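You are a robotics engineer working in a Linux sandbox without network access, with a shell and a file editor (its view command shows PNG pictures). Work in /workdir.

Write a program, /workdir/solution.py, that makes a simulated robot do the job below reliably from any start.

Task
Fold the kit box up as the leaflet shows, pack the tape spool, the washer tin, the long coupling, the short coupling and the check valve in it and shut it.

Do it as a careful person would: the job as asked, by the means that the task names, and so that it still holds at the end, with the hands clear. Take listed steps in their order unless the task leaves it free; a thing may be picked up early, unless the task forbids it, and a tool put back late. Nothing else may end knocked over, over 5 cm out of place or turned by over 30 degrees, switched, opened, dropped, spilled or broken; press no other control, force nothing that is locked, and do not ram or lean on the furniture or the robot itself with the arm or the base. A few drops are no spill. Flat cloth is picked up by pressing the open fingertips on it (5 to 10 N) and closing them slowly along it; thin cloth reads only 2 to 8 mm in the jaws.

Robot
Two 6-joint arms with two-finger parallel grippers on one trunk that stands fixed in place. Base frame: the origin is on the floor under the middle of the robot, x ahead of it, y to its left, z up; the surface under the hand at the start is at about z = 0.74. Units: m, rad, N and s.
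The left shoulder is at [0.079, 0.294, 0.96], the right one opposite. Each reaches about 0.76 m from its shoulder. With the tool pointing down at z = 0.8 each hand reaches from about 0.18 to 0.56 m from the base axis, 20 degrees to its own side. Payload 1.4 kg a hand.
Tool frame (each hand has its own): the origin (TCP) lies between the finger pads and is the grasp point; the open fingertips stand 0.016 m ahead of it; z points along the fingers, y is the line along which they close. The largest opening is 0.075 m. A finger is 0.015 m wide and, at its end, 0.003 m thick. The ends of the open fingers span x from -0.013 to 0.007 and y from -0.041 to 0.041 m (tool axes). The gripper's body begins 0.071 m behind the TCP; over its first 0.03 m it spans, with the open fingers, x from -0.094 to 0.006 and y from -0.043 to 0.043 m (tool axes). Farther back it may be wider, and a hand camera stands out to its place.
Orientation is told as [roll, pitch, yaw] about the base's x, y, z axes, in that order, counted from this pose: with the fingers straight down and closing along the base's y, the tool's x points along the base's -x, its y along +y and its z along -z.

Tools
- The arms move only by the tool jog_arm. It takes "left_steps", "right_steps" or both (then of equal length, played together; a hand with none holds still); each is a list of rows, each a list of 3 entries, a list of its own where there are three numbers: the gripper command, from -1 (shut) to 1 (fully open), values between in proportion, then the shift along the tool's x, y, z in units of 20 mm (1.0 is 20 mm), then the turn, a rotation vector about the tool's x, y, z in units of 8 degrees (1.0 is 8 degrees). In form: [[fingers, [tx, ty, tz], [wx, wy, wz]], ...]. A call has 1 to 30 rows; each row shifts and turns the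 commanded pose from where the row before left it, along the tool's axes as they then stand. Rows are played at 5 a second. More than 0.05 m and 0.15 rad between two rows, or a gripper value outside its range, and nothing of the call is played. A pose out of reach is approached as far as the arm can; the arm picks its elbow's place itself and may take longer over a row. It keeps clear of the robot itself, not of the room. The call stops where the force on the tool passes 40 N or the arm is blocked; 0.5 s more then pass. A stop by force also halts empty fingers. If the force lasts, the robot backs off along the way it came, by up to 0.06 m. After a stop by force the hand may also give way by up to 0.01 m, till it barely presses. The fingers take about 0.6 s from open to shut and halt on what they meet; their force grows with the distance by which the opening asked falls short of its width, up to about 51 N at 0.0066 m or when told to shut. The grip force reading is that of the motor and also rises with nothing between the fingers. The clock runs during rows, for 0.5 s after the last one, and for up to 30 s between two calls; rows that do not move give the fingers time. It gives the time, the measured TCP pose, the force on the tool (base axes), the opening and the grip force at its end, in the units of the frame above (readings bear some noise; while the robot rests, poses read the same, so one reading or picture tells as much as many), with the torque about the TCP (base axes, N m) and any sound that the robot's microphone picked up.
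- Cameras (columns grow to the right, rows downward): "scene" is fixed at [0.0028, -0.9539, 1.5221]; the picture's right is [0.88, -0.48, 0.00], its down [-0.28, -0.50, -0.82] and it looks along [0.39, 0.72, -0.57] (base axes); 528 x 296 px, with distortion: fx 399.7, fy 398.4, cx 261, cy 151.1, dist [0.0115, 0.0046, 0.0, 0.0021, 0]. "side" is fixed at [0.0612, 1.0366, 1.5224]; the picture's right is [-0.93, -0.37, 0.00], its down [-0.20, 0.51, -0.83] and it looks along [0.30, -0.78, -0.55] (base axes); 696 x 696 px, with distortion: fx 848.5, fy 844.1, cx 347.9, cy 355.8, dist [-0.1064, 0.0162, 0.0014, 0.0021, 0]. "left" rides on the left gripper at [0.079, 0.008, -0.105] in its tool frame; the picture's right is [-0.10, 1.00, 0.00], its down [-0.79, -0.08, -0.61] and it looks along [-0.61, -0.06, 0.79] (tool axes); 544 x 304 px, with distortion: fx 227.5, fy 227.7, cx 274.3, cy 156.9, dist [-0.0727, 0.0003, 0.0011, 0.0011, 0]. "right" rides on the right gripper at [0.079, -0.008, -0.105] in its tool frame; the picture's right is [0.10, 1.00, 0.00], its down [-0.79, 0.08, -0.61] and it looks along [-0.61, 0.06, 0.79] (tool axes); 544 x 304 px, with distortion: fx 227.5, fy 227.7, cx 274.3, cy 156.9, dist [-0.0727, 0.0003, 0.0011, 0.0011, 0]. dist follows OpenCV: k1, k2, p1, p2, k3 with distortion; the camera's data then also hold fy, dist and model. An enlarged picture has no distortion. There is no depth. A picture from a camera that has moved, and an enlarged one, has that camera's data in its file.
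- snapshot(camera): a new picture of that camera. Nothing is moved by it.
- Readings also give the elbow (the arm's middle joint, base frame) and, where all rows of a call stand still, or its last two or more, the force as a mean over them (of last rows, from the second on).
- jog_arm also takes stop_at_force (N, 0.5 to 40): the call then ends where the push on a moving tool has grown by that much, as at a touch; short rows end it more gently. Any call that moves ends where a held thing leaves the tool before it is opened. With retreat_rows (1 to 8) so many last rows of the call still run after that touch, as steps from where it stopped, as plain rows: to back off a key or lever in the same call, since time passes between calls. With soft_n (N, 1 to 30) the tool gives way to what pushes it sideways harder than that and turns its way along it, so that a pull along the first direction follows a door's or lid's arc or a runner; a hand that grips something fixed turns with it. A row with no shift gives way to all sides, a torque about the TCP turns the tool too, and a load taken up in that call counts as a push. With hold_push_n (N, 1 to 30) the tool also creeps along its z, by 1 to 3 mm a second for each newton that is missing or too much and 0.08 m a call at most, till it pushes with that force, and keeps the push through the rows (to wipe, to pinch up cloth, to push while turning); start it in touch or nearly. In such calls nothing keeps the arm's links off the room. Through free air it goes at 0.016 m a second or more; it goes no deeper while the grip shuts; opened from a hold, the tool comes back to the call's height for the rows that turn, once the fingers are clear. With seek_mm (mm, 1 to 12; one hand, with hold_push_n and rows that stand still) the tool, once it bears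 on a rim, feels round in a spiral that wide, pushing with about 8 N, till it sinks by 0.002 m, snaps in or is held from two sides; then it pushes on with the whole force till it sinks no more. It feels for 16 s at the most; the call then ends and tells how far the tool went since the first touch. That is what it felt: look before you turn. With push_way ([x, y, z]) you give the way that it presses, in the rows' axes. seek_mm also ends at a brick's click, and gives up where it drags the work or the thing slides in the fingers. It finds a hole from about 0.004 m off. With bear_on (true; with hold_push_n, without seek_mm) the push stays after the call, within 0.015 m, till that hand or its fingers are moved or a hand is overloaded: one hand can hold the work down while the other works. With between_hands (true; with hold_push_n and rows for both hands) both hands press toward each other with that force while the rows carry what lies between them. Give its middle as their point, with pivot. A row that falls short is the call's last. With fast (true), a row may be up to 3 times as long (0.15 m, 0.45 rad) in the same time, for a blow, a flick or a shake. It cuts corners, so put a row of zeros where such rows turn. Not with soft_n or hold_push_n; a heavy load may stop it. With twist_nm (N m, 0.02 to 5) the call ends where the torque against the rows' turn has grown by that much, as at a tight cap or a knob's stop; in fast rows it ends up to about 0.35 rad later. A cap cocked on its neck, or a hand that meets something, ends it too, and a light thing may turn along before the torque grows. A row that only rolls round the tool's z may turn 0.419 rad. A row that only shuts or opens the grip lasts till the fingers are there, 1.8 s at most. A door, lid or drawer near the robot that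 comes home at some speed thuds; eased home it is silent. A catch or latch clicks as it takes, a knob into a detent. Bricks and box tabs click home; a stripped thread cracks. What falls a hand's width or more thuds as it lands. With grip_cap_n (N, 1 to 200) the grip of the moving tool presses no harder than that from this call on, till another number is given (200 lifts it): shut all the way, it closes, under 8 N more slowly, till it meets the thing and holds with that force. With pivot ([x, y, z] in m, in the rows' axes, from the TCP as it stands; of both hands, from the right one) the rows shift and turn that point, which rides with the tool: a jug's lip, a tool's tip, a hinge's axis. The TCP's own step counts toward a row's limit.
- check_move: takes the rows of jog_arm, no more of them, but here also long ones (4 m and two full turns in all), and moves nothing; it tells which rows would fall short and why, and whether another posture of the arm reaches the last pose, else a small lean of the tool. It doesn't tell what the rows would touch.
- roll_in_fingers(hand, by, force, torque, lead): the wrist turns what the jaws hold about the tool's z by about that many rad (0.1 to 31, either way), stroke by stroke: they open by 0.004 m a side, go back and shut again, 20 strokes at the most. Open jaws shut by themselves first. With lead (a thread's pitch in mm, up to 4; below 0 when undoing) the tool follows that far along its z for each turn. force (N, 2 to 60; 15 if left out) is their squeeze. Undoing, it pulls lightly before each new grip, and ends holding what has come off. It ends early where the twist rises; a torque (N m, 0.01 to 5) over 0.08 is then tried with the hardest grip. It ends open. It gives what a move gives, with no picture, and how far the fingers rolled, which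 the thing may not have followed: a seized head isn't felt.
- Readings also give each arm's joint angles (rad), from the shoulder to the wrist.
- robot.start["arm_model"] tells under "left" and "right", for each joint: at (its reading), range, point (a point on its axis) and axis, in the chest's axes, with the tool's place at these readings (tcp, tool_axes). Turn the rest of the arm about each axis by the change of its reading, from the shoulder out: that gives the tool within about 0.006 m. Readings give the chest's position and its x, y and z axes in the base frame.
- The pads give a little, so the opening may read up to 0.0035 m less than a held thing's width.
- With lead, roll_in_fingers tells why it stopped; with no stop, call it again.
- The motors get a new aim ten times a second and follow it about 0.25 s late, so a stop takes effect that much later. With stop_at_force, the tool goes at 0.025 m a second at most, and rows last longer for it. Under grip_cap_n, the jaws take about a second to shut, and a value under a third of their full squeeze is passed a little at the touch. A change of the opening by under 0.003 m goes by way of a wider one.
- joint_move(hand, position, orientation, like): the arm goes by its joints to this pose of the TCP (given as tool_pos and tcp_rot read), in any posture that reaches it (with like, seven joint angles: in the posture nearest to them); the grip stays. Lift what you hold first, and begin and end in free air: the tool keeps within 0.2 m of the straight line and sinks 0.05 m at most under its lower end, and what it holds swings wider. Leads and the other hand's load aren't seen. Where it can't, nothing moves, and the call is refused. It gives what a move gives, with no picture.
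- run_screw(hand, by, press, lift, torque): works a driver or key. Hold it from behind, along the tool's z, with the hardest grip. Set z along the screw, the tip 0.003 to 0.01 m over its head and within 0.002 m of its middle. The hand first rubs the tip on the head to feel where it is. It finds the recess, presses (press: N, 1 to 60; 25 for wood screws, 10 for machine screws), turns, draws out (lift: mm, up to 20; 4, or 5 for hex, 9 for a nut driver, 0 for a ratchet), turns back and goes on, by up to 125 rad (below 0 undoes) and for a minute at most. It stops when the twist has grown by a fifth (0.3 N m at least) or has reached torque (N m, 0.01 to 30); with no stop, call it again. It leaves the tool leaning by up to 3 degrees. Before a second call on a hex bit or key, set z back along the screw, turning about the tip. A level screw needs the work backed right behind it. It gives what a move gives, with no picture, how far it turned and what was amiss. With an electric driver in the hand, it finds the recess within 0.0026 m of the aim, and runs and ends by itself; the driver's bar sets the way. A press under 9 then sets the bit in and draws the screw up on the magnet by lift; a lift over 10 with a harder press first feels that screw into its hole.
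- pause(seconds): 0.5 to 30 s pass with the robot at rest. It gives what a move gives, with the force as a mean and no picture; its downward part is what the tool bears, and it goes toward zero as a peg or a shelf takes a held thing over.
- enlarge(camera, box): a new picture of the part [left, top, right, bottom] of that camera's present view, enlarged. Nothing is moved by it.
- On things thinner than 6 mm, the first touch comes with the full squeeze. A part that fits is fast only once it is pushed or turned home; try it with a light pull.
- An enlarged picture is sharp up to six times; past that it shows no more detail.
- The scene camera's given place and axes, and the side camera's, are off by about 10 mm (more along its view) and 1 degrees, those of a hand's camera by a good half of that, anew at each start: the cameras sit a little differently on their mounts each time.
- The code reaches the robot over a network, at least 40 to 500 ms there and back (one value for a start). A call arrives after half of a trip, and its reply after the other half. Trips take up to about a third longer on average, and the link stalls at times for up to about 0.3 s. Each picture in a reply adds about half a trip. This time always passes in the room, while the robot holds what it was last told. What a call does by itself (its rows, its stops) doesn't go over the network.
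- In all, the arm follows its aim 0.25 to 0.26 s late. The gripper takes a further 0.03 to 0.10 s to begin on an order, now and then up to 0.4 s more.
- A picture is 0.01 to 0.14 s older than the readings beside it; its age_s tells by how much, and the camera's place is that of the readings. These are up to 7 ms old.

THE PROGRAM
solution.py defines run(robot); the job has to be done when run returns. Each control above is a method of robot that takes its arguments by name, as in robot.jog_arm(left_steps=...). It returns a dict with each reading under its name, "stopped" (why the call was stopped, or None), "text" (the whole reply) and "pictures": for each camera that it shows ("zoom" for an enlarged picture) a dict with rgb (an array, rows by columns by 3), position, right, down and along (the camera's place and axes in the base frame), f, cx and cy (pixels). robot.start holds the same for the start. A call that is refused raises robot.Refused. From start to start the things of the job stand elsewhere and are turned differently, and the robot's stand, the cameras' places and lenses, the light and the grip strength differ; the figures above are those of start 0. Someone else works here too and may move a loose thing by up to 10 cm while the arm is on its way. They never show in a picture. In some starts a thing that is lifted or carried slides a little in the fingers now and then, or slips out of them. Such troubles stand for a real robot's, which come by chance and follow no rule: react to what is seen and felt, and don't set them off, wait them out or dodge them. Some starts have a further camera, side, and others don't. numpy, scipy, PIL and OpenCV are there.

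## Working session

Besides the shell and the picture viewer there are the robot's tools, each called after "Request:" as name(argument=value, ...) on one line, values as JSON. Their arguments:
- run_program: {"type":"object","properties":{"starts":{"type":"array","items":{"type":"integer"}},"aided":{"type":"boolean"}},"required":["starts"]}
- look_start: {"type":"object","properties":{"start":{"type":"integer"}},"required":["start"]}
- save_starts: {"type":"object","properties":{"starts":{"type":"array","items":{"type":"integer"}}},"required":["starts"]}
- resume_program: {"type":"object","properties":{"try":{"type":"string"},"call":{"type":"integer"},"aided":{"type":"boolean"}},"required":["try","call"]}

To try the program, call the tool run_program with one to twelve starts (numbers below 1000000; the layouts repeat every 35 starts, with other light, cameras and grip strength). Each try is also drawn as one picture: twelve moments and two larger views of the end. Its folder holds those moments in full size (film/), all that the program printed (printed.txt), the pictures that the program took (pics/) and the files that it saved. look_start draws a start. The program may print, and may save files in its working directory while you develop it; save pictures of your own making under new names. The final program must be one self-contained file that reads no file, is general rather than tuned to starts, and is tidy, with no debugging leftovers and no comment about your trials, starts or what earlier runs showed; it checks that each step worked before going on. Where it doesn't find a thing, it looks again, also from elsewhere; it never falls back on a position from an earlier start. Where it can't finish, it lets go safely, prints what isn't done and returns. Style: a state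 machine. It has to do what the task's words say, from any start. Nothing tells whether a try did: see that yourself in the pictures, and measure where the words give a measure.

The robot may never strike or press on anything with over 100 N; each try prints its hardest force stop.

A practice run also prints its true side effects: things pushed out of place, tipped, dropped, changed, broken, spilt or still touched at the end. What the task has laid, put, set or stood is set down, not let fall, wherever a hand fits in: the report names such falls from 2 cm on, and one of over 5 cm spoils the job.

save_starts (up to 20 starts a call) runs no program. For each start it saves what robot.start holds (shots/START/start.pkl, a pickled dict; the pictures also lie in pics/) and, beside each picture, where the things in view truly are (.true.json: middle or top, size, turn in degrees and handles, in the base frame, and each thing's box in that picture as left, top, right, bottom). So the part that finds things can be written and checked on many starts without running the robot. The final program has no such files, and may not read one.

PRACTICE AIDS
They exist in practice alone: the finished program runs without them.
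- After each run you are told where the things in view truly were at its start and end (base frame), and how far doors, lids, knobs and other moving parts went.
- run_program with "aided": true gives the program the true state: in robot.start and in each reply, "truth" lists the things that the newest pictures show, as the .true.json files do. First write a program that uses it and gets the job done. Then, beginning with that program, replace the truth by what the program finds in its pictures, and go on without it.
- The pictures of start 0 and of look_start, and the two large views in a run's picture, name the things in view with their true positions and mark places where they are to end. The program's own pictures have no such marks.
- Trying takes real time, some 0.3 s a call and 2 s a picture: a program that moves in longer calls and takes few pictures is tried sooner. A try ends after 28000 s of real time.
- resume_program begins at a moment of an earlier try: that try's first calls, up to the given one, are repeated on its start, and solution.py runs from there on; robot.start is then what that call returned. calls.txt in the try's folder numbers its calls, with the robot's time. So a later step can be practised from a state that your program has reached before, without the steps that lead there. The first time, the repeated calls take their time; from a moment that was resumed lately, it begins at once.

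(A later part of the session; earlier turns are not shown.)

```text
truly, parts that move: kit box right lid wing turns from 90 (shut) to 0 (open) degrees: 0 at the start, 0 to 172 on the way, 92 at the end; kit box right front ear turns from 90 (shut) to 0 (open) degrees: -0 at the start, -78.9 to 150.1 on the way, 89.6 at the end; kit box right back ear turns from 90 (shut) to 0 (open) degrees: 0 at the start, -78.8 to 150.8 on the way, 89.7 at the end; kit box inner wall turns from 90 (shut) to 0 (open) degrees: -0 at the start, -0 to 111.7 on the way, 100 at the end; kit box wall top turns from 90 (shut) to 0 (open) degrees: -0 at the start, -0 to 98.5 on the way, 79.1 at the end; kit box front wall turns from 90 (shut) to 0 (open) degrees: -0 at the start, -0.1 to 91.3 on the way, 89.6 at the end; kit box lid turns from 90 (shut) to 0 (open) degrees: 0 at the start, -0.7 to 94.9 on the way, 94.9 at the end; kit box right side turns from 90 (shut) to 0 (open) degrees: 0 at the start, 0 to 161.5 on the way, 89.7 at the end
The box is folded, packed and shut.

start 15: the program ran to its end; ended at 3032 s after 1236 calls; force stops 0; side effects: none; picture: runs/068_start15/film.png
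truly, at the start (base frame, m): kit box middle [0.453, 0.035, 0.741], turned 158.0 degrees; tape spool middle [0.483, 0.308, 0.748], turned -50.0 degrees; kit box inside top [0.452, 0.034, 0.743], turned 158.0 degrees; washer tin middle [0.647, 0.302, 0.75], turned 34.0 degrees; long coupling middle [0.414, -0.367, 0.761], turned 8.0 degrees; short coupling middle [0.632, -0.109, 0.754], turned -113.0 degrees; check valve middle [0.59, -0.285, 0.752], turned 119.0 degrees; kit box right lid wing middle [0.278, -0.112, 0.741], turned to 0.0 degrees (shut 90.0, open 0.0); kit box right side middle [0.344, 0.079, 0.741], turned to 0.0 degrees (shut 90.0, open 0.0); kit box lid middle [0.378, -0.149, 0.741], turned to -0.0 degrees (shut 90.0, open 0.0); kit box right front ear middle [0.383, 0.174, 0.741], turned to -0.0 degrees (shut 90.0, open 0.0); kit box right back ear middle [0.306, -0.015, 0.741], turned to 0.0 degrees (shut 90.0, open 0.0); kit box lid flap middle [0.343, -0.235, 0.741], turned to 0.0 degrees (shut 90.0, open 0.0); kit box back wall middle [0.414, -0.06, 0.741], turned to -0.0 degrees (shut 90.0, open 0.0); kit box front wall middle [0.491, 0.13, 0.741], turned to -0.0 degrees (shut 90.0, open 0.0); kit box left lid wing middle [0.475, -0.192, 0.741], turned to 0.0 degrees (shut 90.0, open 0.0)
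truly, at the end (base frame, m): kit box middle [0.386, 0.034, 0.741], turned 179.0 degrees; tape spool middle [0.342, 0.053, 0.751], turned -90.0 degrees; kit box inside top [0.386, 0.032, 0.743], turned 179.0 degrees; washer tin middle [0.423, 0.055, 0.753], turned -101.0 degrees; long coupling middle [0.384, -0.001, 0.764], turned 14.0 degrees; short coupling middle [0.426, -0.005, 0.757], turned -131.0 degrees; check valve middle [0.337, -0.005, 0.755], turned 149.0 degrees; kit box lid flap middle [0.384, -0.239, 0.81], turned to 50.4 degrees (shut 90.0, open 0.0); kit box right lid wing middle [0.298, -0.158, 0.792], turned to 92.5 degrees (shut 90.0, open 0.0); kit box lid middle [0.384, -0.161, 0.772], turned to 1.2 degrees (shut 90.0, open 0.0); kit box left lid wing middle [0.471, -0.16, 0.792], turned to 92.4 degrees (shut 90.0, open 0.0); kit box wall top middle [0.387, 0.107, 0.793], turned to 78.3 degrees (shut 90.0, open 0.0); kit box right front ear middle [0.325, 0.108, 0.768], turned to 89.6 degrees (shut 90.0, open 0.0); kit box front wall middle [0.387, 0.111, 0.767], turned to 89.6 degrees (shut 90.0, open 0.0); kit box inner wall middle [0.387, 0.104, 0.769], turned to 100.7 degrees (shut 90.0, open 0.0); kit box left front ear middle [0.45, 0.107, 0.768], turned to 89.6 degrees (shut 90.0, open 0.0)
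truly, parts that move: kit box right lid wing turns from 90 (shut) to 0 (open) degrees: 0 at the start, 0 to 172 on the way, 92.5 at the end; kit box right side turns from 90 (shut) to 0 (open) degrees: 0 at the start, 0 to 161 on the way, 89 at the end; kit box lid turns from 90 (shut) to 0 (open) degrees: -0 at the start, -0.2 to 1.4 on the way, 1.2 at the end; kit box right front ear turns from 90 (shut) to 0 (open) degrees: -0 at the start, -77.9 to 150.1 on the way, 89.6 at the end; kit box right back ear turns from 90 (shut) to 0 (open) degrees: 0 at the start, -77.9 to 150 on the way, 77.9 at the end; kit box lid flap turns from 90 (shut) to 0 (open) degrees: 0 at the start, 0 to 100 on the way, 50.4 at the end; kit box back wall turns from 90 (shut) to 0 (open) degrees: -0 at the start, -1.4 to 39.5 on the way, 13.9 at the end; kit box front wall turns from 90 (shut) to 0 (open) degrees: -0 at the start, -0.1 to 91.4 on the way, 89.6 at the end
While packing the parts: the check valve is out of reach.
While packing the parts: the check valve is out of reach.
While packing the parts: the check valve is out of reach.
While packing the parts: the check valve is out of reach.
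While packing the parts: the check valve is out of reach.
While packing the parts: the check valve is out of reach.
While packing the parts: the check valve is out of reach.
While packing the parts: the short coupling can't be made out.
While packing the parts: the short coupling can't be made out.
While packing the parts: the short coupling can't be made out.
While packing the parts: the short coupling can't be made out.
While packing the parts: the short coupling can't be made out.
Not done: packing the parts; checking the contents; shutting the lid.
```

```bash
cd /workdir; wc -l dev/src/*.py; ls; ls runs 2>/dev/null | tail -15
```

```text
   487 dev/src/1_motion.py
   366 dev/src/2_vision.py
   187 dev/src/2b_parts.py
   795 dev/src/3_job.py
   251 dev/src/4_states.py
    84 dev/src/9_dev.py
  2170 total
dev
pics
runs
shots
solution.py
start0
066_start8
066_start9
067_start7
068_start1
068_start10
068_start11
068_start12
068_start14
068_start15
068_start3
068_start4
068_start5
068_start7
068_start8
068_start9
```

```bash
cd /workdir; cat dev/src/4_states.py
```

```text
# ---------------------------------------------------------------- the job

# Presses, as (angle, force) on the way. The ears resist the side walls until they have bent.
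FIRST_WALL_PRESS = [(90, 4), (110, 4), (125, 6), (140, 7), (150, 10), (160, 16), (160, 24)]
WALL_PRESS = [(90, 1.5), (110, 3), (125, 5), (140, 7), (150, 10), (160, 16), (160, 24)]
WING_PRESS = [(90, 4), (110, 4.5), (125, 5.5), (140, 6), (170, 7), (170, 10)]
FLAP_PRESS = [(90, 4), (105, 4.5)]       # leaves the flap springy enough to hold the lid shut
STARTED = 19                            # the angle from which a fingertip can raise a panel


class State(enum.Enum):
    """The steps of the job in their order, each with the tries that it may take."""

    SURVEY = "finding the box and the parts", 3
    CLEAR = "clearing room to fold", 16
    CREASE_SIDES = "creasing the side walls", 20
    FOLD_SIDES = "standing the side walls up", 9
    FOLD_EARS = "folding the ears in", 6
    CREASE_FRONT = "creasing the front wall", 5
    ROLL_FRONT = "rolling the front wall over", 4
    CREASE_LID = "creasing the lid's wings and flap", 26
    FOLD_LID = "standing the lid's wings and flap up", 6
    CREASE_BACK = "creasing the back wall", 5
    PACK = "packing the parts", 18
    CHECK = "checking the contents", 5
    SHUT = "shutting the lid", 4
    DONE = "", 0


# The range in which each state may leave the hinges that it works on.
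UNSURE = {State.CREASE_SIDES: dict.fromkeys(SIDES, (0, 60)),
          State.FOLD_SIDES: {**dict.fromkeys(SIDES, (0, 110)), **dict.fromkeys(EARS, (-50, 30))},
          State.FOLD_EARS: dict.fromkeys(EARS, (-50, 90)),
          State.CREASE_FRONT: {"front": (0, 45)},
          State.ROLL_FRONT: {"front": (10, 100)},
          State.CREASE_LID: dict.fromkeys(LID_RIMS, (0, 60)),
          State.FOLD_LID: dict.fromkeys(LID_RIMS, (0, 110)),
          State.CREASE_BACK: {"back": (0, 40)},
          State.SHUT: {"lid": (0, 95), "back": (0, 95)}}
MISHAPS = {State.ROLL_FRONT: [dict(front=50, top=0, inner=0), dict(front=52, top=56, inner=61)],
           State.SHUT: [dict(back=50, lid=5, flap=55), dict(back=55, lid=45, flap=60)]}


class Job(Packer):
    """The state machine. Each state's method does one piece of work and names the next state."""

    disturbed = False

    def on_survey(self):
        self.survey()
        return State.CLEAR

    def on_clear(self):
        self.find_lost_parts()
        in_the_way = [part for part in self.parts if self.is_in_the_way(part)]
        if in_the_way:
            self.transfer(max(in_the_way, key=lambda part: abs(part.place[1]) - part.place[0]), self.parking_place)
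            return State.CLEAR
        self.look()
        return State.CREASE_SIDES

    def crease_and_look(self, name, *pinch):
        if self.crease(*pinch):
            self.box.angles[name] = 0.65 * self.box.angles[name] + 15
        self.look()

    def on_crease_sides(self):
        if self.box.angles["side", NEAR] < STARTED:
            self.bring(-125, least_x=max(378, self.table_edge + 154), tolerance=22)
            self.crease_and_look(("side", NEAR), self.front, (-142.2, 0), (1, 0), 90, 8, 73)
        elif self.box.angles["side", FAR] < STARTED:
            self.bring(-120, most_x=412)
            self.crease_and_look(("side", FAR), self.front, (142.2, -20), (-1, 0), 90, 8, 73)
        else:
            return State.FOLD_SIDES
        return State.CREASE_SIDES

    def on_fold_sides(self):
        low = [name for name in SIDES if self.box.angles[name] < 85]
        if not low:
            return State.FOLD_EARS
        if min(self.box.angles[name] for name in low) < 10:
            return State.CREASE_SIDES
        self.bring(-110, tolerance=28)
        with self.holding_down(self.rear, (-10, 58), 21):
            for name in low:
                fresh, far = self.box.angles[name] < 70, name[1] == FAR
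                presses = [FIRST_WALL_PRESS] * int(fresh) + [WALL_PRESS] * (2 if far or not fresh else 1)
                self.push_over(self.front, name, -50, 42 if far else 38, (90, 5, 3 * far), presses)
                self.box.angles[name] = 88
        self.look()
        return State.FOLD_SIDES

    def on_fold_ears(self):
        out = [name for name in EARS if self.box.angles[name] < 55]
        if not out:
            return State.CREASE_FRONT
        self.bring(-10)
        for sy, arm in ((-1, self.front), (1, self.rear)):
            if any(name[2] == sy for name in out):
                self.go_home(arm)
                with self.holding_down(self.driver.other(arm), (0, -112 * sy), 13):
                    for name in out:
                        if name[2] == sy:
                            self.fold_ear(arm, name)
        self.look()
        return State.FOLD_EARS

    def on_crease_front(self):
        if self.box.angles["front"] > 14:
            return State.ROLL_FRONT
        self.bring(-25, tolerance=35)
        self.carry_by_wall(self.usual_place(-40), tipping=55)
        self.box.angles["front"] = 21
        self.look()
        return State.CREASE_FRONT

    def on_roll_front(self):
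        self.bring(-40)
        with self.holding_down(self.rear, (-10, 45), 20):
            self.roll_front_wall()
        self.box.angles.update(front=90, top=85, inner=95)
        self.look()
        if self.box.angles["front"] < 80:
            raise Setback("the front wall has sprung back")
        self.press_wall_top()
        return State.CREASE_LID

    def on_crease_lid(self):
        if self.box.angles["wing", NEAR] < STARTED:
            self.bring(-40, least_x=max(372, self.table_edge + 146), tolerance=25)
            self.crease_and_look(("wing", NEAR), self.rear, (-130, 214), (1, 0), -90, 0, 65)
        elif self.box.angles["wing", FAR] < STARTED:
            self.bring(-40, tolerance=25)
            self.crease_and_look(("wing", FAR), self.rear, (130, 214), (-1, 0), -90, 12, 65)
        elif self.box.angles["flap"] < STARTED:
            self.bring(-40, tolerance=25)
            self.crease_and_look("flap", self.rear, (15, 313.3), (0, -1), 0, 0, 65)
        else:
            return State.FOLD_LID
        return State.CREASE_LID

    def on_fold_lid(self):
        low = [name for name in LID_RIMS if self.box.angles[name] < (46 if name == "flap" else 87)]
        if not low:
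            return State.CREASE_BACK
        if min(self.box.angles[name] for name in low) < 10:
            return State.CREASE_LID
        self.bring(-40, tolerance=25)
        with self.holding_down(self.front, (0, 142), 21):
            for name in low:
                if name == "flap":
                    self.push_over(self.rear, name, 0, 30, (0, 10), [FLAP_PRESS])
                else:
                    self.push_over(self.rear, name, 219, 30, (-90, 22), [WING_PRESS])
                self.box.angles[name] = 56 if name == "flap" else 93
        self.look()
        return State.FOLD_LID

    def on_crease_back(self):
        if self.box.angles["back"] > 7:
            return State.PACK
        self.bring(-25, tolerance=25)
        self.carry_by_wall(self.usual_place(-35), tipping=-54)
        self.box.angles["back"] = 17
        self.look()
        return State.CREASE_BACK

    def on_pack(self):
        waiting = [part for part in self.parts if not part.packed]
        if not waiting:
            return State.CHECK
        part = min(waiting, key=lambda part: part.tries // 3)
        part.tries += 1
        self.transfer(part, self.packing_place)
        part.packed = True
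        return State.PACK

    def on_check(self):
        for part in self.missing_inside():
            place, part.place = part.place, None
            with contextlib.suppress(Setback):
                self.find_lost_parts()
            if not part.sure:
                print(f"The {part.name} was set down in the box, but can't be made out there.")
                part.place = place
            part.packed = self.is_inside(part, part.place, -25)
        self.look()
        return State.SHUT if all(part.packed for part in self.parts) else State.PACK

    def on_shut(self):
        self.bring(-45, tolerance=25)
        self.raise_lid()
        self.tuck_flap()
        self.box.angles.update(back=88, lid=93, flap=87)
        self.look()
        if self.box.angles["back"] + self.box.angles["lid"] < 170:
            raise Setback("the lid has sprung open")
        return State.DONE

    def let_go(self):
        """Stop pressing, set down what a hand holds, open the fingers and lift both hands."""
        def insist(arm, aims):
            for attempt in range(6):
                arm.relax()
                with contextlib.suppress(Setback):
                    return self.driver.go(arm, *aims(attempt), stride=12, grip=FULL_GRIP)

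        def raised(tool, attempt):
            upright = (0.5, 0, 1)[attempt % 3]
            way = upright * UP - (1 - upright) * tool[:3, 2]
            return Aim(clear_of_trunk(pose(max(0, 110 - tool[2, 3]) * way) @ tool))

        for arm in self.driver.arms:
            insist(arm, lambda _: [Aim(arm.tool)])
        for arm in self.driver.arms:
            if arm.gap > 14 and arm.squeeze > 8 and not arm.opening:
                insist(arm, lambda _: [Aim(pose(min(0, 6 - apply(arm.tool, TIP)[2]) * UP) @ arm.tool)])
            opening = min(FULL_OPENING, arm.gap + 20 * (arm.gap > 1))
            insist(arm, lambda _: [Aim(arm.tool, opening=opening)] * 3)
            insist(arm, lambda attempt: [raised(arm.tool, attempt)])

    def step(self, state):
        """Run one state; after a setback, let go, stay in it and begin with a look."""
        self.unsure, self.mishaps = UNSURE.get(state, {}), MISHAPS.get(state, [])
        try:
            if self.disturbed:
                self.look()
                self.disturbed = False
            return getattr(self, "on_" + state.name.lower())()
        except Setback as setback:
            print(f"While {state.value[0]}: {setback}.")
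        self.let_go()
        self.disturbed = state is not State.SURVEY
        return state

    def work(self, state=State.SURVEY):
        tries = dict.fromkeys(State, 0)
        while tries[state] < state.value[1]:
            tries[state] += 1
            state = self.step(state)
        with contextlib.suppress(Setback):
            for arm in self.driver.arms:
                self.go_home(arm)
        left = list(State)[list(State).index(state):-1]
        print("Not done: " + "; ".join(step.value[0] for step in left) + "." if left
              else "The box is folded, packed and shut.")


def run(robot):
    Job(robot).work()
```

```bash
cd /workdir; cat dev/src/2b_parts.py
```

```text
# ---------------------------------------------------------------- the parts

WHITE, GREY, DARK = [(level,) * 3 for level in (0.96, 0.4, 0.26)]
BLUE, DEEP_BLUE, PALE_BLUE = (0.3, 0.45, 0.67), (0.13, 0.22, 0.35), (0.42, 0.56, 0.74)
NICKEL, DULL_NICKEL = (1.12, 1.08, 1.04), (0.36, 0.34, 0.32)
BRASS, DULL_BRASS, BORE = (0.68, 0.55, 0.33), (0.28, 0.23, 0.13), (0.16, 0.12, 0.06)
# How bright white looks on a part's side and on its end, relative to the ground.
LIGHTINGS = [(1.35, 1.35), (2, 2), (3, 1.5)]


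class Part:
    """A round part to be packed, and where it was last seen.

    Its shape is a stack of (radius, bottom, top, colour of the side, colour of the end).
    """

    def __init__(self, name, shape, grip_height, slot, least_match):
        self.name, self.shape, self.slot, self.least_match = name, shape, slot, least_match
        self.radius, self.length = shape[0][0], shape[-1][2]
        self.upright_grip_height = grip_height
        self.place = None
        self.heading = None         # of its axis, if it lies on its side
        self.sure = False           # whether it was seen clearly
        self.packed = False
        self.tries = 0

    @property
    def height(self):
        return self.length if self.heading is None else 2 * self.radius

    @property
    def extent(self):
        return self.radius if self.heading is None else np.hypot(self.radius, self.length / 2)

    @property
    def grip_height(self):
        return self.upright_grip_height if self.heading is None else 3


def list_parts():
    def coupling(length):
        return [(15.3, 0, 13, DULL_BRASS, BRASS), (9, 13, length, BRASS, BRASS),
                (6, length, length, BORE, BORE)]

    return [Part("tape spool", [(25, 0, 17, DEEP_BLUE, BLUE), (21.5, 17, 17, WHITE, WHITE),
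                                (10.6, 17, 17, DARK, DARK)], 3, (-42, -20), 0.55),
            Part("washer tin", [(21, 0, 20, GREY, WHITE)], 4, (40, -22), 0.6),
            Part("check valve", [(10, 0, 24, DULL_NICKEL, NICKEL), (5.8, 24, 24, PALE_BLUE, PALE_BLUE)],
                 6, (-46, 36), 0.3),
            Part("short coupling", coupling(29), 2, (45, 34), 0.5),
            Part("long coupling", coupling(43), 2, (-2, 30), 0.5)]


def disc(size):
    return cv2.getStructuringElement(cv2.MORPH_ELLIPSE, (size, size))


def tones(rgb):
    """Brightness and warmth, on a scale that the strength of the light only shifts."""
    return np.log(np.float32(rgb) + 15) @ np.float32([[0.35, 1], [0.35, 0], [0, -1]])


class Patch:
    """What a picture shows around a spot, square to the line of sight and at a fixed scale."""

    PITCH, SIZE = 1.25, 121

    def __init__(self, picture, spot):
        self.eye, self.middle = picture.camera[:3, 3], np.r_[spot[:2], 15]
        self.distance = np.linalg.norm(self.middle - self.eye)
        ahead = (self.middle - self.eye) / self.distance
        across = np.cross(picture.camera[:3, 1], ahead)
        across /= np.linalg.norm(across)
        self.axes = np.array([across, np.cross(ahead, across), ahead])
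        offsets = self.PITCH * (np.mgrid[:self.SIZE, :self.SIZE].T - self.SIZE // 2)
        pixels = picture.project(self.middle + offsets @ self.axes[:2]).astype(np.float32)
        valid, card = (cv2.remap(mask.view(np.uint8), pixels, None, cv2.INTER_NEAREST)
                       for mask in (picture.valid, picture.cardness > 0))
        self.in_view = valid[45:-45, 45:-45].mean() > 0.8
        if self.in_view:
            inner = np.s_[25:-25, 25:-25]
            if card[inner].sum() < 0.5 * valid[inner].sum():    # on the table: leave the card out
                sheet = cv2.dilate(cv2.erode(card | 1 - valid, disc(39)), disc(47))
                valid[(sheet & cv2.dilate(card, disc(5))) > 0] = 0
            self.valid = np.float32(valid)
            rgb = cv2.remap(picture.rgb, pixels, None, cv2.INTER_LINEAR)
            ground = np.median(np.vstack([rgb[inner][valid[inner] > 0], rgb[0, :1]]), axis=0)
            self.level, self.ground = ground[2], tones(ground)
            self.excess = (tones(rgb) - self.ground) * self.valid[..., None]

    def render(self, part, heading, lighting):
        """Tones and cover of the part as it would look in the middle of the patch."""
        turned = np.eye(3) if heading is None else spin(UP, heading) @ spin((0, 1, 0), 90)
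        faces_us = turned[:, 2] @ self.axes[2] < 0
        circle = np.c_[np.transpose(cos_sin(np.arange(0, 360, 15))), np.zeros(24)]
        canvas = np.zeros((219, 219, 3), np.float32)
        for radius, bottom, top, side, end in part.shape[::1 if faces_us else -1]:
            rims = [radius * circle + UP * (z - part.length / 2) for z in (bottom, top)]
            for points, colour, white in zip((np.vstack(rims), rims[int(faces_us)]), (side, end), lighting):
                seen = points @ turned.T @ self.axes.T
                pixels = 109 + 3 * seen[:, :2] / self.PITCH / (1 + seen[:, 2:] / self.distance)
                tone = tones(np.minimum(white * self.level * np.array(colour), 255)) - self.ground
                cv2.fillConvexPoly(canvas, cv2.convexHull(np.int32(pixels.round())), (*tone.tolist(), 1))
        brightness, warmth, cover = cv2.split(cv2.resize(canvas, (73, 73), interpolation=cv2.INTER_AREA))
        pixel = self.distance / Picture.FOCAL / self.PITCH
        return cv2.merge([cv2.GaussianBlur(brightness, (0, 0), 0.8 * pixel),
                          cv2.GaussianBlur(warmth, (0, 0), 1.4 * pixel)]), cover

    def match(self, part, heading, reach):
        """The share of the local contrast that the part explains, and its best place."""
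        def total(image, kernel):
            return cv2.matchTemplate(image, kernel, cv2.TM_CCORR)

        def explained(lighting):
            looks, cover = self.render(part, heading, lighting)
            around = cv2.dilate(np.float32(cover > 0.3), disc(15))
            gain = 2 * total(self.excess, looks) - total(self.valid, (looks ** 2).sum(axis=2))
            return gain / total((self.excess ** 2).sum(axis=2) + 0.001, around)

        share = np.max([explained(lighting) for lighting in LIGHTINGS], axis=0)
        shifts = self.PITCH * (np.mgrid[:len(share), :len(share)].T - len(share) // 2)
        share[np.linalg.norm(shifts, axis=2) > reach] = -1
        weights = np.maximum(share - share.max() + 0.05, 0)[..., None]
        sight = self.middle + (shifts * weights).sum(axis=(0, 1)) / weights.sum() @ self.axes[:2] - self.eye
        height = part.length / 2 if heading is None else part.radius
        return share.max(), (self.eye + sight * (height - self.eye[2]) / sight[2])[:2]


def odd_spots(picture):
    """Places on the table where something small stands out from its surroundings."""
    cell = 3
    xs, ys = np.arange(150, 830, cell), np.arange(-660, 660, cell)
    valid = picture.overhead(picture.valid, xs, ys, 15) > 0.99
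    rgb = picture.overhead(picture.rgb, xs, ys, 15).clip(0, 255)
    rgb[~valid] = np.median(picture.rgb[picture.valid], axis=0)
    contrast = np.linalg.norm(tones(rgb) - tones(cv2.medianBlur(rgb.astype(np.uint8), 35)), axis=2)
    contrast = cv2.GaussianBlur(np.minimum(contrast, 0.6), (0, 0), 3.5)
    peaks = (contrast == cv2.dilate(contrast, np.ones((9, 9), np.uint8))) & (contrast > 0.06)
    return [np.array([xs[row], ys[column]]) for row, column in np.argwhere(peaks)]


def find_parts(pictures, parts, headings=(None,), taken=()):
    """Sightings {part: (place, heading, whether sure)} that hold up in all pictures of the place."""
    def near(first, second, distance):
        return np.linalg.norm(first - second) < distance

    guesses = []
    for picture in pictures:
        for patch in (Patch(picture, spot) for spot in odd_spots(picture)):
            if patch.in_view and patch.distance < 650:
                guesses += [(*patch.match(part, heading, 30), part, heading)
                            for part in parts for heading in headings]
    checked = []
    for score, place, part, heading in sorted(guesses, key=lambda guess: -guess[0]):
        if score > 0.3 and not any(part is old[2] and near(place, old[1], 15) for old in checked):
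            patches = [patch for patch in (Patch(picture, place) for picture in pictures) if patch.in_view]
            if patches:
                scores, places = map(np.array, zip(*(patch.match(part, heading, 8) for patch in patches)))
                weights = np.array([patch.distance ** -3 for patch in patches])
                checked.append((np.average(scores.clip(0), weights=weights) - 0.06 * (heading is not None),
                                np.average(places, 0, weights * scores.clip(0.01)), part, heading))
    found, taken = {}, list(taken)
    for score, place, part, heading in sorted(checked, key=lambda guess: -guess[0]):
        if (score > part.least_match and part not in found and (np.abs(place) < (790, 625)).all()
                and not any(near(place, other, 20) for other in taken)):
            log('  found', part.name, round(score, 2), place.round(), heading)
            found[part] = place, heading, score > 0.5
            taken.append(place)
    return found


def find_table_edge(pictures):
    """The x of the table's near edge: the line along y at which the pictures change most."""
    xs, ys = np.arange(170, 350, 2), np.arange(-450, 450, 4)
    strength, seen = np.zeros(len(xs) - 4), np.zeros(len(xs) - 4)
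    for picture in pictures:
        bare = picture.overhead(picture.valid & (picture.cardness < 0), xs, ys, 0) > 0.99
        bare = cv2.erode(bare.astype(np.uint8), np.ones((9, 5), np.uint8))[2:-2]
        tones = np.log(picture.overhead(picture.rgb, xs, ys, 0) + 10) @ [[0, -2], [1, 4], [0, -2]]
        change = np.clip(tones[4:] - tones[:-4], -0.15, 0.15) * bare[..., None]
        strength += np.linalg.norm(change.sum(axis=1), axis=1)
        seen += bare.sum(axis=1)
    strength /= seen + 150
    log('  edge', xs[2 + strength.argmax()], round(strength.max(), 3))
    return xs[2 + strength.argmax()] if strength.max() > 0.04 else xs[0]
```

```bash
cd /workdir; sed -n 1,420p dev/src/3_job.py
```

```text
# ---------------------------------------------------------------- looking about

NEAR, FAR = -1, 1
SIDES = [("side", FAR), ("side", NEAR)]
EARS = [("ear", sx, sy) for sy in (-1, 1) for sx in (FAR, NEAR)]
WINGS = [("wing", NEAR), ("wing", FAR)]
LID_RIMS = WINGS + ["flap"]
ANY_HEADING = (None, *range(0, 360, 30))
# Fingertip places and attitudes of the left hand; the right hand takes their mirror images.
HOME = (330, 330, 170), (-45,)
OVERVIEW = (300, 260, 230), (0, -3)
TABLE_VIEWS = [((290, 300, 230), (0, -8)), ((400, 130, 210), (-10, 25)),
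               ((430, 340, 200), (10, 25)), ((310, 440, 200), (20, -3, -10))]
# Attitudes and distances from which the flat blank is viewed.
BLANK_VIEWS = [(45, 5, 10, 330), (0, -5, -20, 300), (0, 0, 0, 280), (0, 0, 30, 330), (-45, 25, 0, 330),
               (-90, 0, 25, 310), (-100, 25, 0, 330), (-90, 0, -20, 310), (-60, 0, 0, 390)]


class Bench:
    """What is known about the table, the box and the parts, and ways to find it out."""

    def __init__(self, robot):
        self.driver = Driver(robot, self.obstacles)
        self.parts = list_parts()
        self.box = None
        self.table_edge = None
        self.front = self.rear = None       # the arms on the front wall's and the lid's side
        self.searches = 0
        self.unsure = {}                    # the range of each hinge that the present work may move
        self.mishaps = []                   # angles that it may leave when it fails

    def obstacles(self):
        tops = [(*(part.place + part.extent * np.array(cos_sin(angle))), part.height)
                for part in self.parts if part.place is not None for angle in range(0, 360, 90)]
        return np.vstack([np.zeros((1, 3)), *tops, *([self.box.edges()] if self.box else [])])

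    def go_home(self, arm):
        self.driver.travel(arm, Frame(mirror=arm.side).aim(*HOME, opening=0))
        self.driver.anchor(arm)

    def view_table(self, arm):
        """Pictures of the arm's half of the table; each search takes them from other places."""
        shift = np.array([(0, 0, 0), (25, -50, -30), (10, 45, -50)][self.searches % 3])
        for point, axes in TABLE_VIEWS:
            self.driver.travel(arm, Frame(mirror=arm.side).aim(point + shift, axes, opening=0))
            yield self.driver.photograph(arm)

    def view_blank(self, arm):
        """Pictures of the blank from many sides."""
        frame = Frame(mirror=arm.side)
        for *axes, distance in BLANK_VIEWS:
            spot = self.box.world((0, 60, 0)) if self.box else (430, 0, 0)
            aim = frame.aim(frame.local(spot), axes, opening=0,
                            by=np.array([79 - 0.37 * distance, 0, 0.93 * distance - 105]))
            for _ in range(20):
                if arm.leeway(aim) > 0.12 and apply(aim.tool, np.vstack(hand_hulls(0)))[:, 0].max() < 560:
                    self.driver.travel(arm, aim)
                    yield self.driver.photograph(arm)
                    break
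                aim.tool[:3, 3] += 0.12 * (frame.world((340, 150, 150)) - aim.tool[:3, 3])

    def survey(self):
        """Find the blank, calibrate both arms on it, and find the table's edge and the parts."""
        arms, views, shots = self.driver.arms, [], []
        self.box = None
        for arm in sorted(arms, key=lambda arm: -arm.side * arm.tool[1, 3]):
            self.go_home(arm)
        for arm in arms:
            for number, picture in enumerate(itertools.chain(self.view_table(arm), self.view_blank(arm))):
                shots.append((arm, arm.joints, picture, number < len(TABLE_VIEWS)))
                blank, camera, information, fitting = max(
                    ((blank, *locate_camera(picture, blank)) for blank in search_blank(picture)),
                    key=lambda found: found[-1])
                if fitting > 0.66 and picture.silhouette(blank.solids())[picture.valid].sum() > 9000:
                    self.box = blank
                    views.append((arm, arm.joints, blank, camera, information))
            self.go_home(arm)
        self.searches += 1
        mirror = np.sign(sum(view[2].mirror for view in views))
        views = [view for view in views if view[2].mirror == mirror]
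        if not views:
            raise Setback("the flat box isn't in sight")
        self.box, misfits, correction = calibrate(arms, views)
        log('misfits', round(correction, 1), [view[0].name[0] for view in views].count('l'), len(views), np.sort(misfits)[-4:])
        agreeing = [view[0] for view, misfit in zip(views, misfits) if misfit < 4]
        if min(map(agreeing.count, arms)) < 4 or correction > 3.5 + self.searches:
            raise Setback("the views of the flat box disagree")
        self.rear, self.front = arms[::self.box.mirror]
        for arm, joints, picture, _ in shots:
            picture.camera = arm.true_pose(joints) @ arm.mount
        self.table_edge = find_table_edge([shot[2] for shot in shots])
        self.note_parts([shot[2] for shot in shots if shot[3]], self.parts, (None,))

    def note_parts(self, pictures, parts, headings):
        """Record where the pictures show the parts."""
        taken = [part.place for part in self.parts if part not in parts and part.place is not None]
        found = find_parts(pictures, parts, headings, taken)
        for part in parts:
            part.place, part.heading, part.sure = found.get(part, (None, None, False))

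    def find_lost_parts(self):
        """Search the table, half by half, until the place of every part is known."""
        for headings in ((None,), ANY_HEADING, ANY_HEADING):
            for arm in self.driver.arms:
                lost = [part for part in self.parts if part.place is None]
                if not lost:
                    return
                self.go_home(self.driver.other(arm))
                self.note_parts(list(self.view_table(arm)), lost, headings)
            self.searches += 1
        lost = [part.name for part in self.parts if part.place is None]
        if lost:
            raise Setback("not found: " + ", ".join(lost))

    def take_station(self, arm):
        """Hover where the arm's camera sees its end of the box."""
        frame, y = Frame(mirror=self.box.mirror), self.box.y * self.box.mirror
        if abs(self.box.yaw) > 12 or not -200 < y < 30:
            aim = Frame(mirror=arm.side).aim(*OVERVIEW, opening=0)
        elif arm is self.front:
            aim = frame.aim((425, y - 125, 185), (80,), opening=0)
        else:
            aim = frame.aim((325, y + 285, 215), (-80,), opening=0)
        self.driver.travel(arm, aim)
        self.driver.anchor(arm)

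    def look(self):
        """Measure the box with both cameras; if it isn't as expected, also from elsewhere."""
        for arm in sorted(self.driver.arms, key=lambda arm: arm.side * arm.tool[1, 3]):
            self.take_station(arm)
        pictures = [self.driver.photograph(arm) for arm in self.driver.arms]
        if self.measure(pictures, 0, 0.62):
            return
        for arm in self.driver.arms:
            self.driver.travel(arm, Frame(mirror=arm.side).aim(*OVERVIEW, opening=0))
        pictures += [self.driver.photograph(arm) for arm in self.driver.arms]
        if not self.measure(pictures, 120, 0.4):
            raise Setback("the box doesn't look as it should")

    def measure(self, pictures, radius, least_fit):
        guesses = [self.box.bent(angles) for angles in ({}, *self.mishaps)]
        box, fitting = find_box(pictures, guesses, self.unsure, radius)
        box = box.bent({name: max(low, box.angles[name]) for name, (low, _) in self.unsure.items()})
        note_fit(pictures, box, fitting)
        if fitting > least_fit:
            self.box = box
        return fitting > least_fit

    def glance(self, arm):
        """Refine the box's place as seen by a hand that is about to work on it."""
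        picture = self.driver.photograph(arm)
        box, fitting = fit_box([picture], self.box, {}, leeway=1.5)
        note_fit([picture], box, fitting)
        if fitting < 0.35:
            raise Setback("the box has moved")
        self.box = box


# ---------------------------------------------------------------- folding

class Folder(Bench):
    """The hand movements that fold the box. Places are given in the box's axes."""

    def slim(self, arm, lean=10, tilt=26):
        """An attitude that leaves the other hand the most room."""
        return (10, lean, -tilt) if arm is self.front else (-10, lean, tilt)

    def on_panel(self, panel, point, fingers, across, lean=0, **details):
        """An aim with the fingers in a panel's plane, one on each side of it."""
        z, x = np.r_[fingers, 0], np.r_[across, 0]
        axes = panel[:3, :3] @ np.c_[x, np.cross(z, x), z] @ spin((0, -1, 0), lean)
        return self.box.aim(apply(panel, (*point, CARD / 2)), axes, **details)

    def felt(self, arm, point=TIP):
        """Where a point of the tool has got to, in the box's axes."""
        return self.box.local(apply(arm.tool, np.multiply(point, (1, self.box.mirror, 1))))

    def require_card(self, arm, what, layers=1):
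        if not 2 * layers - 1 < arm.gap < 4 * layers + 2:
            raise Setback(f"the {what} isn't in the fingers")

    @contextlib.contextmanager
    def holding_down(self, arm, spot, push):
        """Pin the box to the table with one hand's fingertips."""
        def aim(height, force=0):
            return box.aim((*spot, height), self.slim(arm), force=(0, 0, -force), opening=0)

        box = self.box
        self.driver.travel(arm, aim(90))
        self.driver.go(arm, aim(10))
        self.driver.go(arm, aim(3), aim(1, push / 2), aim(0, push), stride=4)
        yield
        self.driver.go(arm, aim(2, 6), aim(6), aim(100))

    def usual_place(self, y):
        """The box's x, y and yaw for most work; y is counted toward the lid's side."""
        return np.array([np.clip(self.table_edge + 92, 385, 398), y * self.box.mirror, 0.0])

    def bring(self, y, least_x=0, most_x=np.inf, tolerance=15):
        """Slide the box square to the robot, to a y counted toward the lid's side."""
        goal = self.usual_place(y)
        goal[0] = np.clip(goal[0], least_x + 6, most_x - 6)
        for attempt in range(6):
            box = self.box
            if (np.abs(goal - (box.x, box.y, box.yaw)) < np.array([13, tolerance, 5]) * (1 + attempt / 4)).all() \
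                    and least_x <= box.x <= most_x:
                return
            if box.angles["side", NEAR] > 60:
                self.carry_by_wall(goal)
            else:
                self.drag(goal)
            self.look()
        raise Setback("the box won't slide into place")

    def drag(self, goal):
        """Slide the flat blank toward a goal (x, y, yaw) under one fingertip of each hand."""
        def stage(share):
            moved = box.changed([], start + share * (goal - start))
            moved.x -= max(0, far_side(moved) - farthest)
            return moved

        def far_side(blank):
            return np.vstack(blank.solids())[:, 0].max()

        def fingertip(arm, share, height=0, push=0, sliding=False):
            spot, axes = touches[arm]
            point = stage(share).world((*spot, height))
            way = stage(share + 0.01).world((*spot, height)) - point
            force = sliding * (4 * way / (np.linalg.norm(way) + 0.02) + extra[arm]) - push * UP
            return level.aim(level.local(point), axes, force=level.local(force), opening=0)

        def lag(arm):
            return (apply(arm.target, TIP) - apply(arm.tool, TIP)) * (1, 1, 0)

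        def options(arm, share):
            for spot in itertools.product((0, -55, 55), (-160, -100, -30, 40, 100, 170, 240)):
                points = [stage(part).world((*spot, 30)) for part in (0, share)]
                if min(point[0] for point in points) > self.table_edge + 25:
                    for axes in (self.slim(arm, *slant) for slant in ((8, 12), (12, 22), (24, 16), (-5, 15))):
                        if all(arm.leeway(level.aim(level.local(point), axes)) > 0.2 for point in points):
                            yield spot, axes
                            break

        box, arms = self.box, (self.front, self.rear)
        start, level = np.array([box.x, box.y, box.yaw]), Frame(mirror=box.mirror)
        farthest = max(far_side(box), far_side(box.changed([], goal)))
        for share in (1, 0.5, 0.25):
            pairs = [pair for pair in itertools.product(*(options(arm, share) for arm in arms))
                     if pair[1][0][1] - pair[0][0][1] >= 200]
            if pairs:
                break
        else:
            raise Setback("the blank is out of reach")
        touches = dict(zip(arms, min(pairs, key=lambda pair: np.abs(
            np.array([pair[0][0], pair[1][0]]) - [(0, -40), (0, 180)]).sum())))
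        extra = dict.fromkeys(arms, 0)
        for arm in arms:
            self.driver.travel(arm, fingertip(arm, 0, 40))
        self.driver.move({arm: [fingertip(arm, 0, 8), fingertip(arm, 0, 3), fingertip(arm, 0, 2, 8)]
                          for arm in arms}, 8)
        count = int(np.abs((goal - start) * (1, 1, 3)).max() * share / 7) + 2
        first_lag, parts = {arm: lag(arm) for arm in arms}, np.linspace(0, share, count)
        self.box = stage(share)
        for _ in range(7):
            self.driver.move({arm: [fingertip(arm, part, 2, 8, True) for part in parts] for arm in arms})
            behind = {arm: lag(arm) - first_lag[arm] for arm in arms}
            log('  drag', *behind.values())
            if max(map(np.linalg.norm, behind.values())) < 4:
                break
            extra, parts = {arm: extra[arm] + np.clip(0.2 * behind[arm], -2.5, 2.5) for arm in arms}, [share]
        self.driver.move({arm: [fingertip(arm, share, 2, 5), fingertip(arm, share, 4), fingertip(arm, share, 40)]
                          for arm in arms})

    def carry_by_wall(self, goal, tipping=0):
        """Grip a wall and move the box to a goal (x, y, yaw).

        On the way it is tipped about the front (above 0) or back wall's crease, which bends
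        that crease against the table.
        """
        def aim(tip=0, height=0, **details):
            crease = about(np.array([0, -np.sign(tipping) * HALF_Y, CARD / 2]), (1, 0, 0), tip)
            return self.on_panel(pose(height * UP) @ crease @ wall, *hold, **details)

        driver, box = self.driver, self.box
        arm = self.rear if tipping < 0 or (not tipping and box.y * box.mirror > 30) else self.front
        if tipping < 0:
            wall, hold = pose((0, 3.5, 0)) @ fold("front", 90), ((-30, -110), (0, 1), (-1, 0), 20)
        else:
            wall, hold = fold(("side", NEAR), 90), ((-116, -13), (1, 0), (0, 1 if arm is self.rear else -1))
        self.go_home(driver.other(arm))
        driver.travel(arm, aim(0, 70, opening=50))
        driver.go(arm, aim())
        driver.go(arm, *[aim(opening=0)] * 4)
        self.require_card(arm, "wall", 3 if tipping < 0 else 1)
        if tipping:
            driver.go(arm, *[aim(tip, force=-2 * UP) for tip in np.linspace(0, tipping, 7)[1:]])
            driver.go(arm, *[aim(tip) for tip in np.linspace(tipping, 0, 5)[1:]])
        self.box = box.changed([], goal)
        driver.go(arm, aim(), stride=12)
        driver.go(arm, *[aim(opening=35)] * 3, aim(0, 70))

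    def crease(self, arm, edge, inward, yaw, lean, opening):
        """Start a fold in a flat panel; returns whether the pinch held to the end.

        One finger stands on the table at the panel's edge, the other pins the card behind the
        crease; they squeeze, and the hand tips over the inner finger.
        """
        def outer(gap):
            return np.array([TIP[0], -sign * gap / 2, TIP[2]])

        def inner(gap):
            return outer(-gap)

        def by_outer(height, tilt=-5, gap=opening, **details):
            return self.box.aim(np.r_[edge, height] - margin * inward, (yaw, lean, sign * tilt), outer(gap), **details)

        def by_inner(tilt, gap, height=0, push=0, **details):
            return self.box.aim(pivot + height * UP, (yaw, lean, sign * tilt), inner(gap),
                                force=-push * UP, **details)

        driver, inward, push = self.driver, np.r_[inward, 0], 20
        sign, margin = np.sign(attitude(yaw)[:, 1] @ inward), 9 if inward[0] < 0 else 4
        driver.travel(arm, by_outer(60, opening=opening))
        self.glance(arm)
        driver.go(arm, by_outer(22), by_outer(12))
        for _ in range(3):
            driver.go(arm, by_outer(8))
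            driver.settle(arm)
            driver.go(arm, *[by_outer(-share, force=-share * push * UP) for share in (0, 0.5, 1)], stride=4)
            landing = self.felt(arm, outer(opening)) - (*edge, 0)
            log('  table', self.felt(arm, outer(opening)))
            if landing @ inward < -1.5 or margin > 16:
                break
            driver.go(arm, by_outer(0), stride=4)
            margin += 4 + landing @ inward
        if landing[2] < -9:
            self.table_edge = max(self.table_edge, self.box.world((*edge, 0))[0] + 20)
            raise Setback("the finger has missed the table")
        driver.go(arm, *[by_outer(-1, 6 * share - 5, opening - min(15, 30 * share), force=-push * UP,
                                  force_at=(0, sign * (80 * min(share, 0.75) - 33), TIP[2]),
                                  opening=opening - 30 * share) for share in np.arange(1, 10) / 9], grip=16)
        gap = arm.gap
        pivot = self.felt(arm, inner(gap))
        trace = [(round(arm.gap), round(arm.squeeze))]
        for tilt in range(3, 39, 7):
            driver.go(arm, by_inner(tilt, gap, push=push, opening=0), twist=0.04, grip=16 + tilt % 2 * 0.3)
            trace.append((round(arm.gap), round(arm.squeeze)))
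            held = arm.squeeze > 3 and arm.gap > 20
            if not held:
                break
            pivot, gap = pivot - inward * (gap - arm.gap), arm.gap
        log('  pinch', edge, held, trace)
        driver.go(arm, by_inner(tilt, gap, push=10, opening=gap + 5), by_inner(tilt, gap + 5, push=4),
                  by_inner(tilt, gap + 5, 10, opening=gap + 15), by_inner(10, gap, 70))
        return held

    def push_over(self, arm, name, along, radius, axes, presses):
        """Push a started panel upright with the shut fingers, then press it over.

        Each press is a list of (angle, force). The panel springs back by about 60 degrees.
        """
        def at_edge(angle, effort=1):
            cos, sin = cos_sin(angle)
            rise = max(0, 30 - angle / 3)
            overlap = np.interp(angle, (first, 80), (min(12, width * cos_sin(first)[1] - 2), width - radius))
            push = effort * (2.7 + angle / 70) / cos_sin(90 - angle - rise)[0]
            return self.box.aim(hinge + width * (UP * sin - inward * cos) - UP * overlap - 3 * inward, axes, pad,
                                force=push * (np.array([inward, UP]).T @ cos_sin(rise)) + extra * inward)

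        def at_face(angle, radius, push=0.0):
            cos, sin = cos_sin(angle)
            normal = inward * sin + UP * cos
            return self.box.aim(hinge + radius * (UP * sin - inward * cos) - CARD / 2 * normal, axes, pad,
                                force=push * normal, opening=0)

        def outside(height):
            return self.box.aim(hinge - inward * (width * cos_sin(first)[0] + 65 - width) + UP * height, axes, opening=0)

        def bearing():
            way = self.felt(arm, pad) - hinge
            return np.degrees(np.arctan2(way[2], -way @ inward)), np.hypot(way[2], way @ inward)

        driver, (_, point, axis), first = self.driver, HINGES[name], min(self.box.angles[name], 75)
        width = WALL if name in SIDES else FLAP
        hinge, inward = np.r_[point + along * np.abs(axis), CARD / 2], np.cross(np.r_[axis, 0], UP)
        pad = TIP[0], 3 * np.sign(attitude(*axes)[:, 1] @ inward), TIP[2]
        extra = 0       # the force that the joints' friction has been found to take
        driver.travel(arm, outside(85))
        driver.go(arm, outside(max(2, width * cos_sin(first)[1] - 12)))
        driver.settle(arm)
        if first < 70:
            driver.go(arm, at_edge(first, 0), at_edge(first, 0.5), at_edge(first), at_edge(first + 5, 1.2),
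                      *map(at_edge, np.arange(first + 15, 75, 15)), stride=5)
            for extra in (0, 1.2, 2.4, 3.6, 4.8):
                driver.go(arm, at_edge(80), stride=8)
                log('  raised', name, bearing())
                if bearing()[0] > (72 if name in WINGS else 62):
                    break
            if not 60 < bearing()[0] < 120:
                driver.go(arm, outside(85))
                return
        for number, press in enumerate(presses):
            if number:
                driver.go(arm, at_face(60, 80), at_face(60, radius))
                driver.settle(arm)
            driver.go(arm, *[at_face(angle, radius, push + extra * (angle < 145))
                             for angle, push in press + press[-1:]], stride=10)
            angle, reach = bearing()
            log('  pressed', name, angle, reach)
            if reach > width + 8:       # the fingers have slipped over the edge
                driver.go(arm, Aim(arm.tool, arm.wrench / 3), Aim(arm.tool), at_face(120, 100))
                return
            driver.go(arm, *[at_face(angle, radius - back, push) for angle, back, push in (
                (160, 0, 4), (130, 3, 2), (105, 5, 1), (90, 5, 0), (70, 5, 0)) if angle <= press[-1][0]],
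                at_face(70, 90), stride=8)
            radius = min(radius + np.clip(width - 10 - reach, -6, 6) / 2, width - 4)

    def fold_ear(self, arm, name):
        """Grip an ear from above and bend it well past square, twice."""
        def aim(angle, height=0, outward=0, **details):
```

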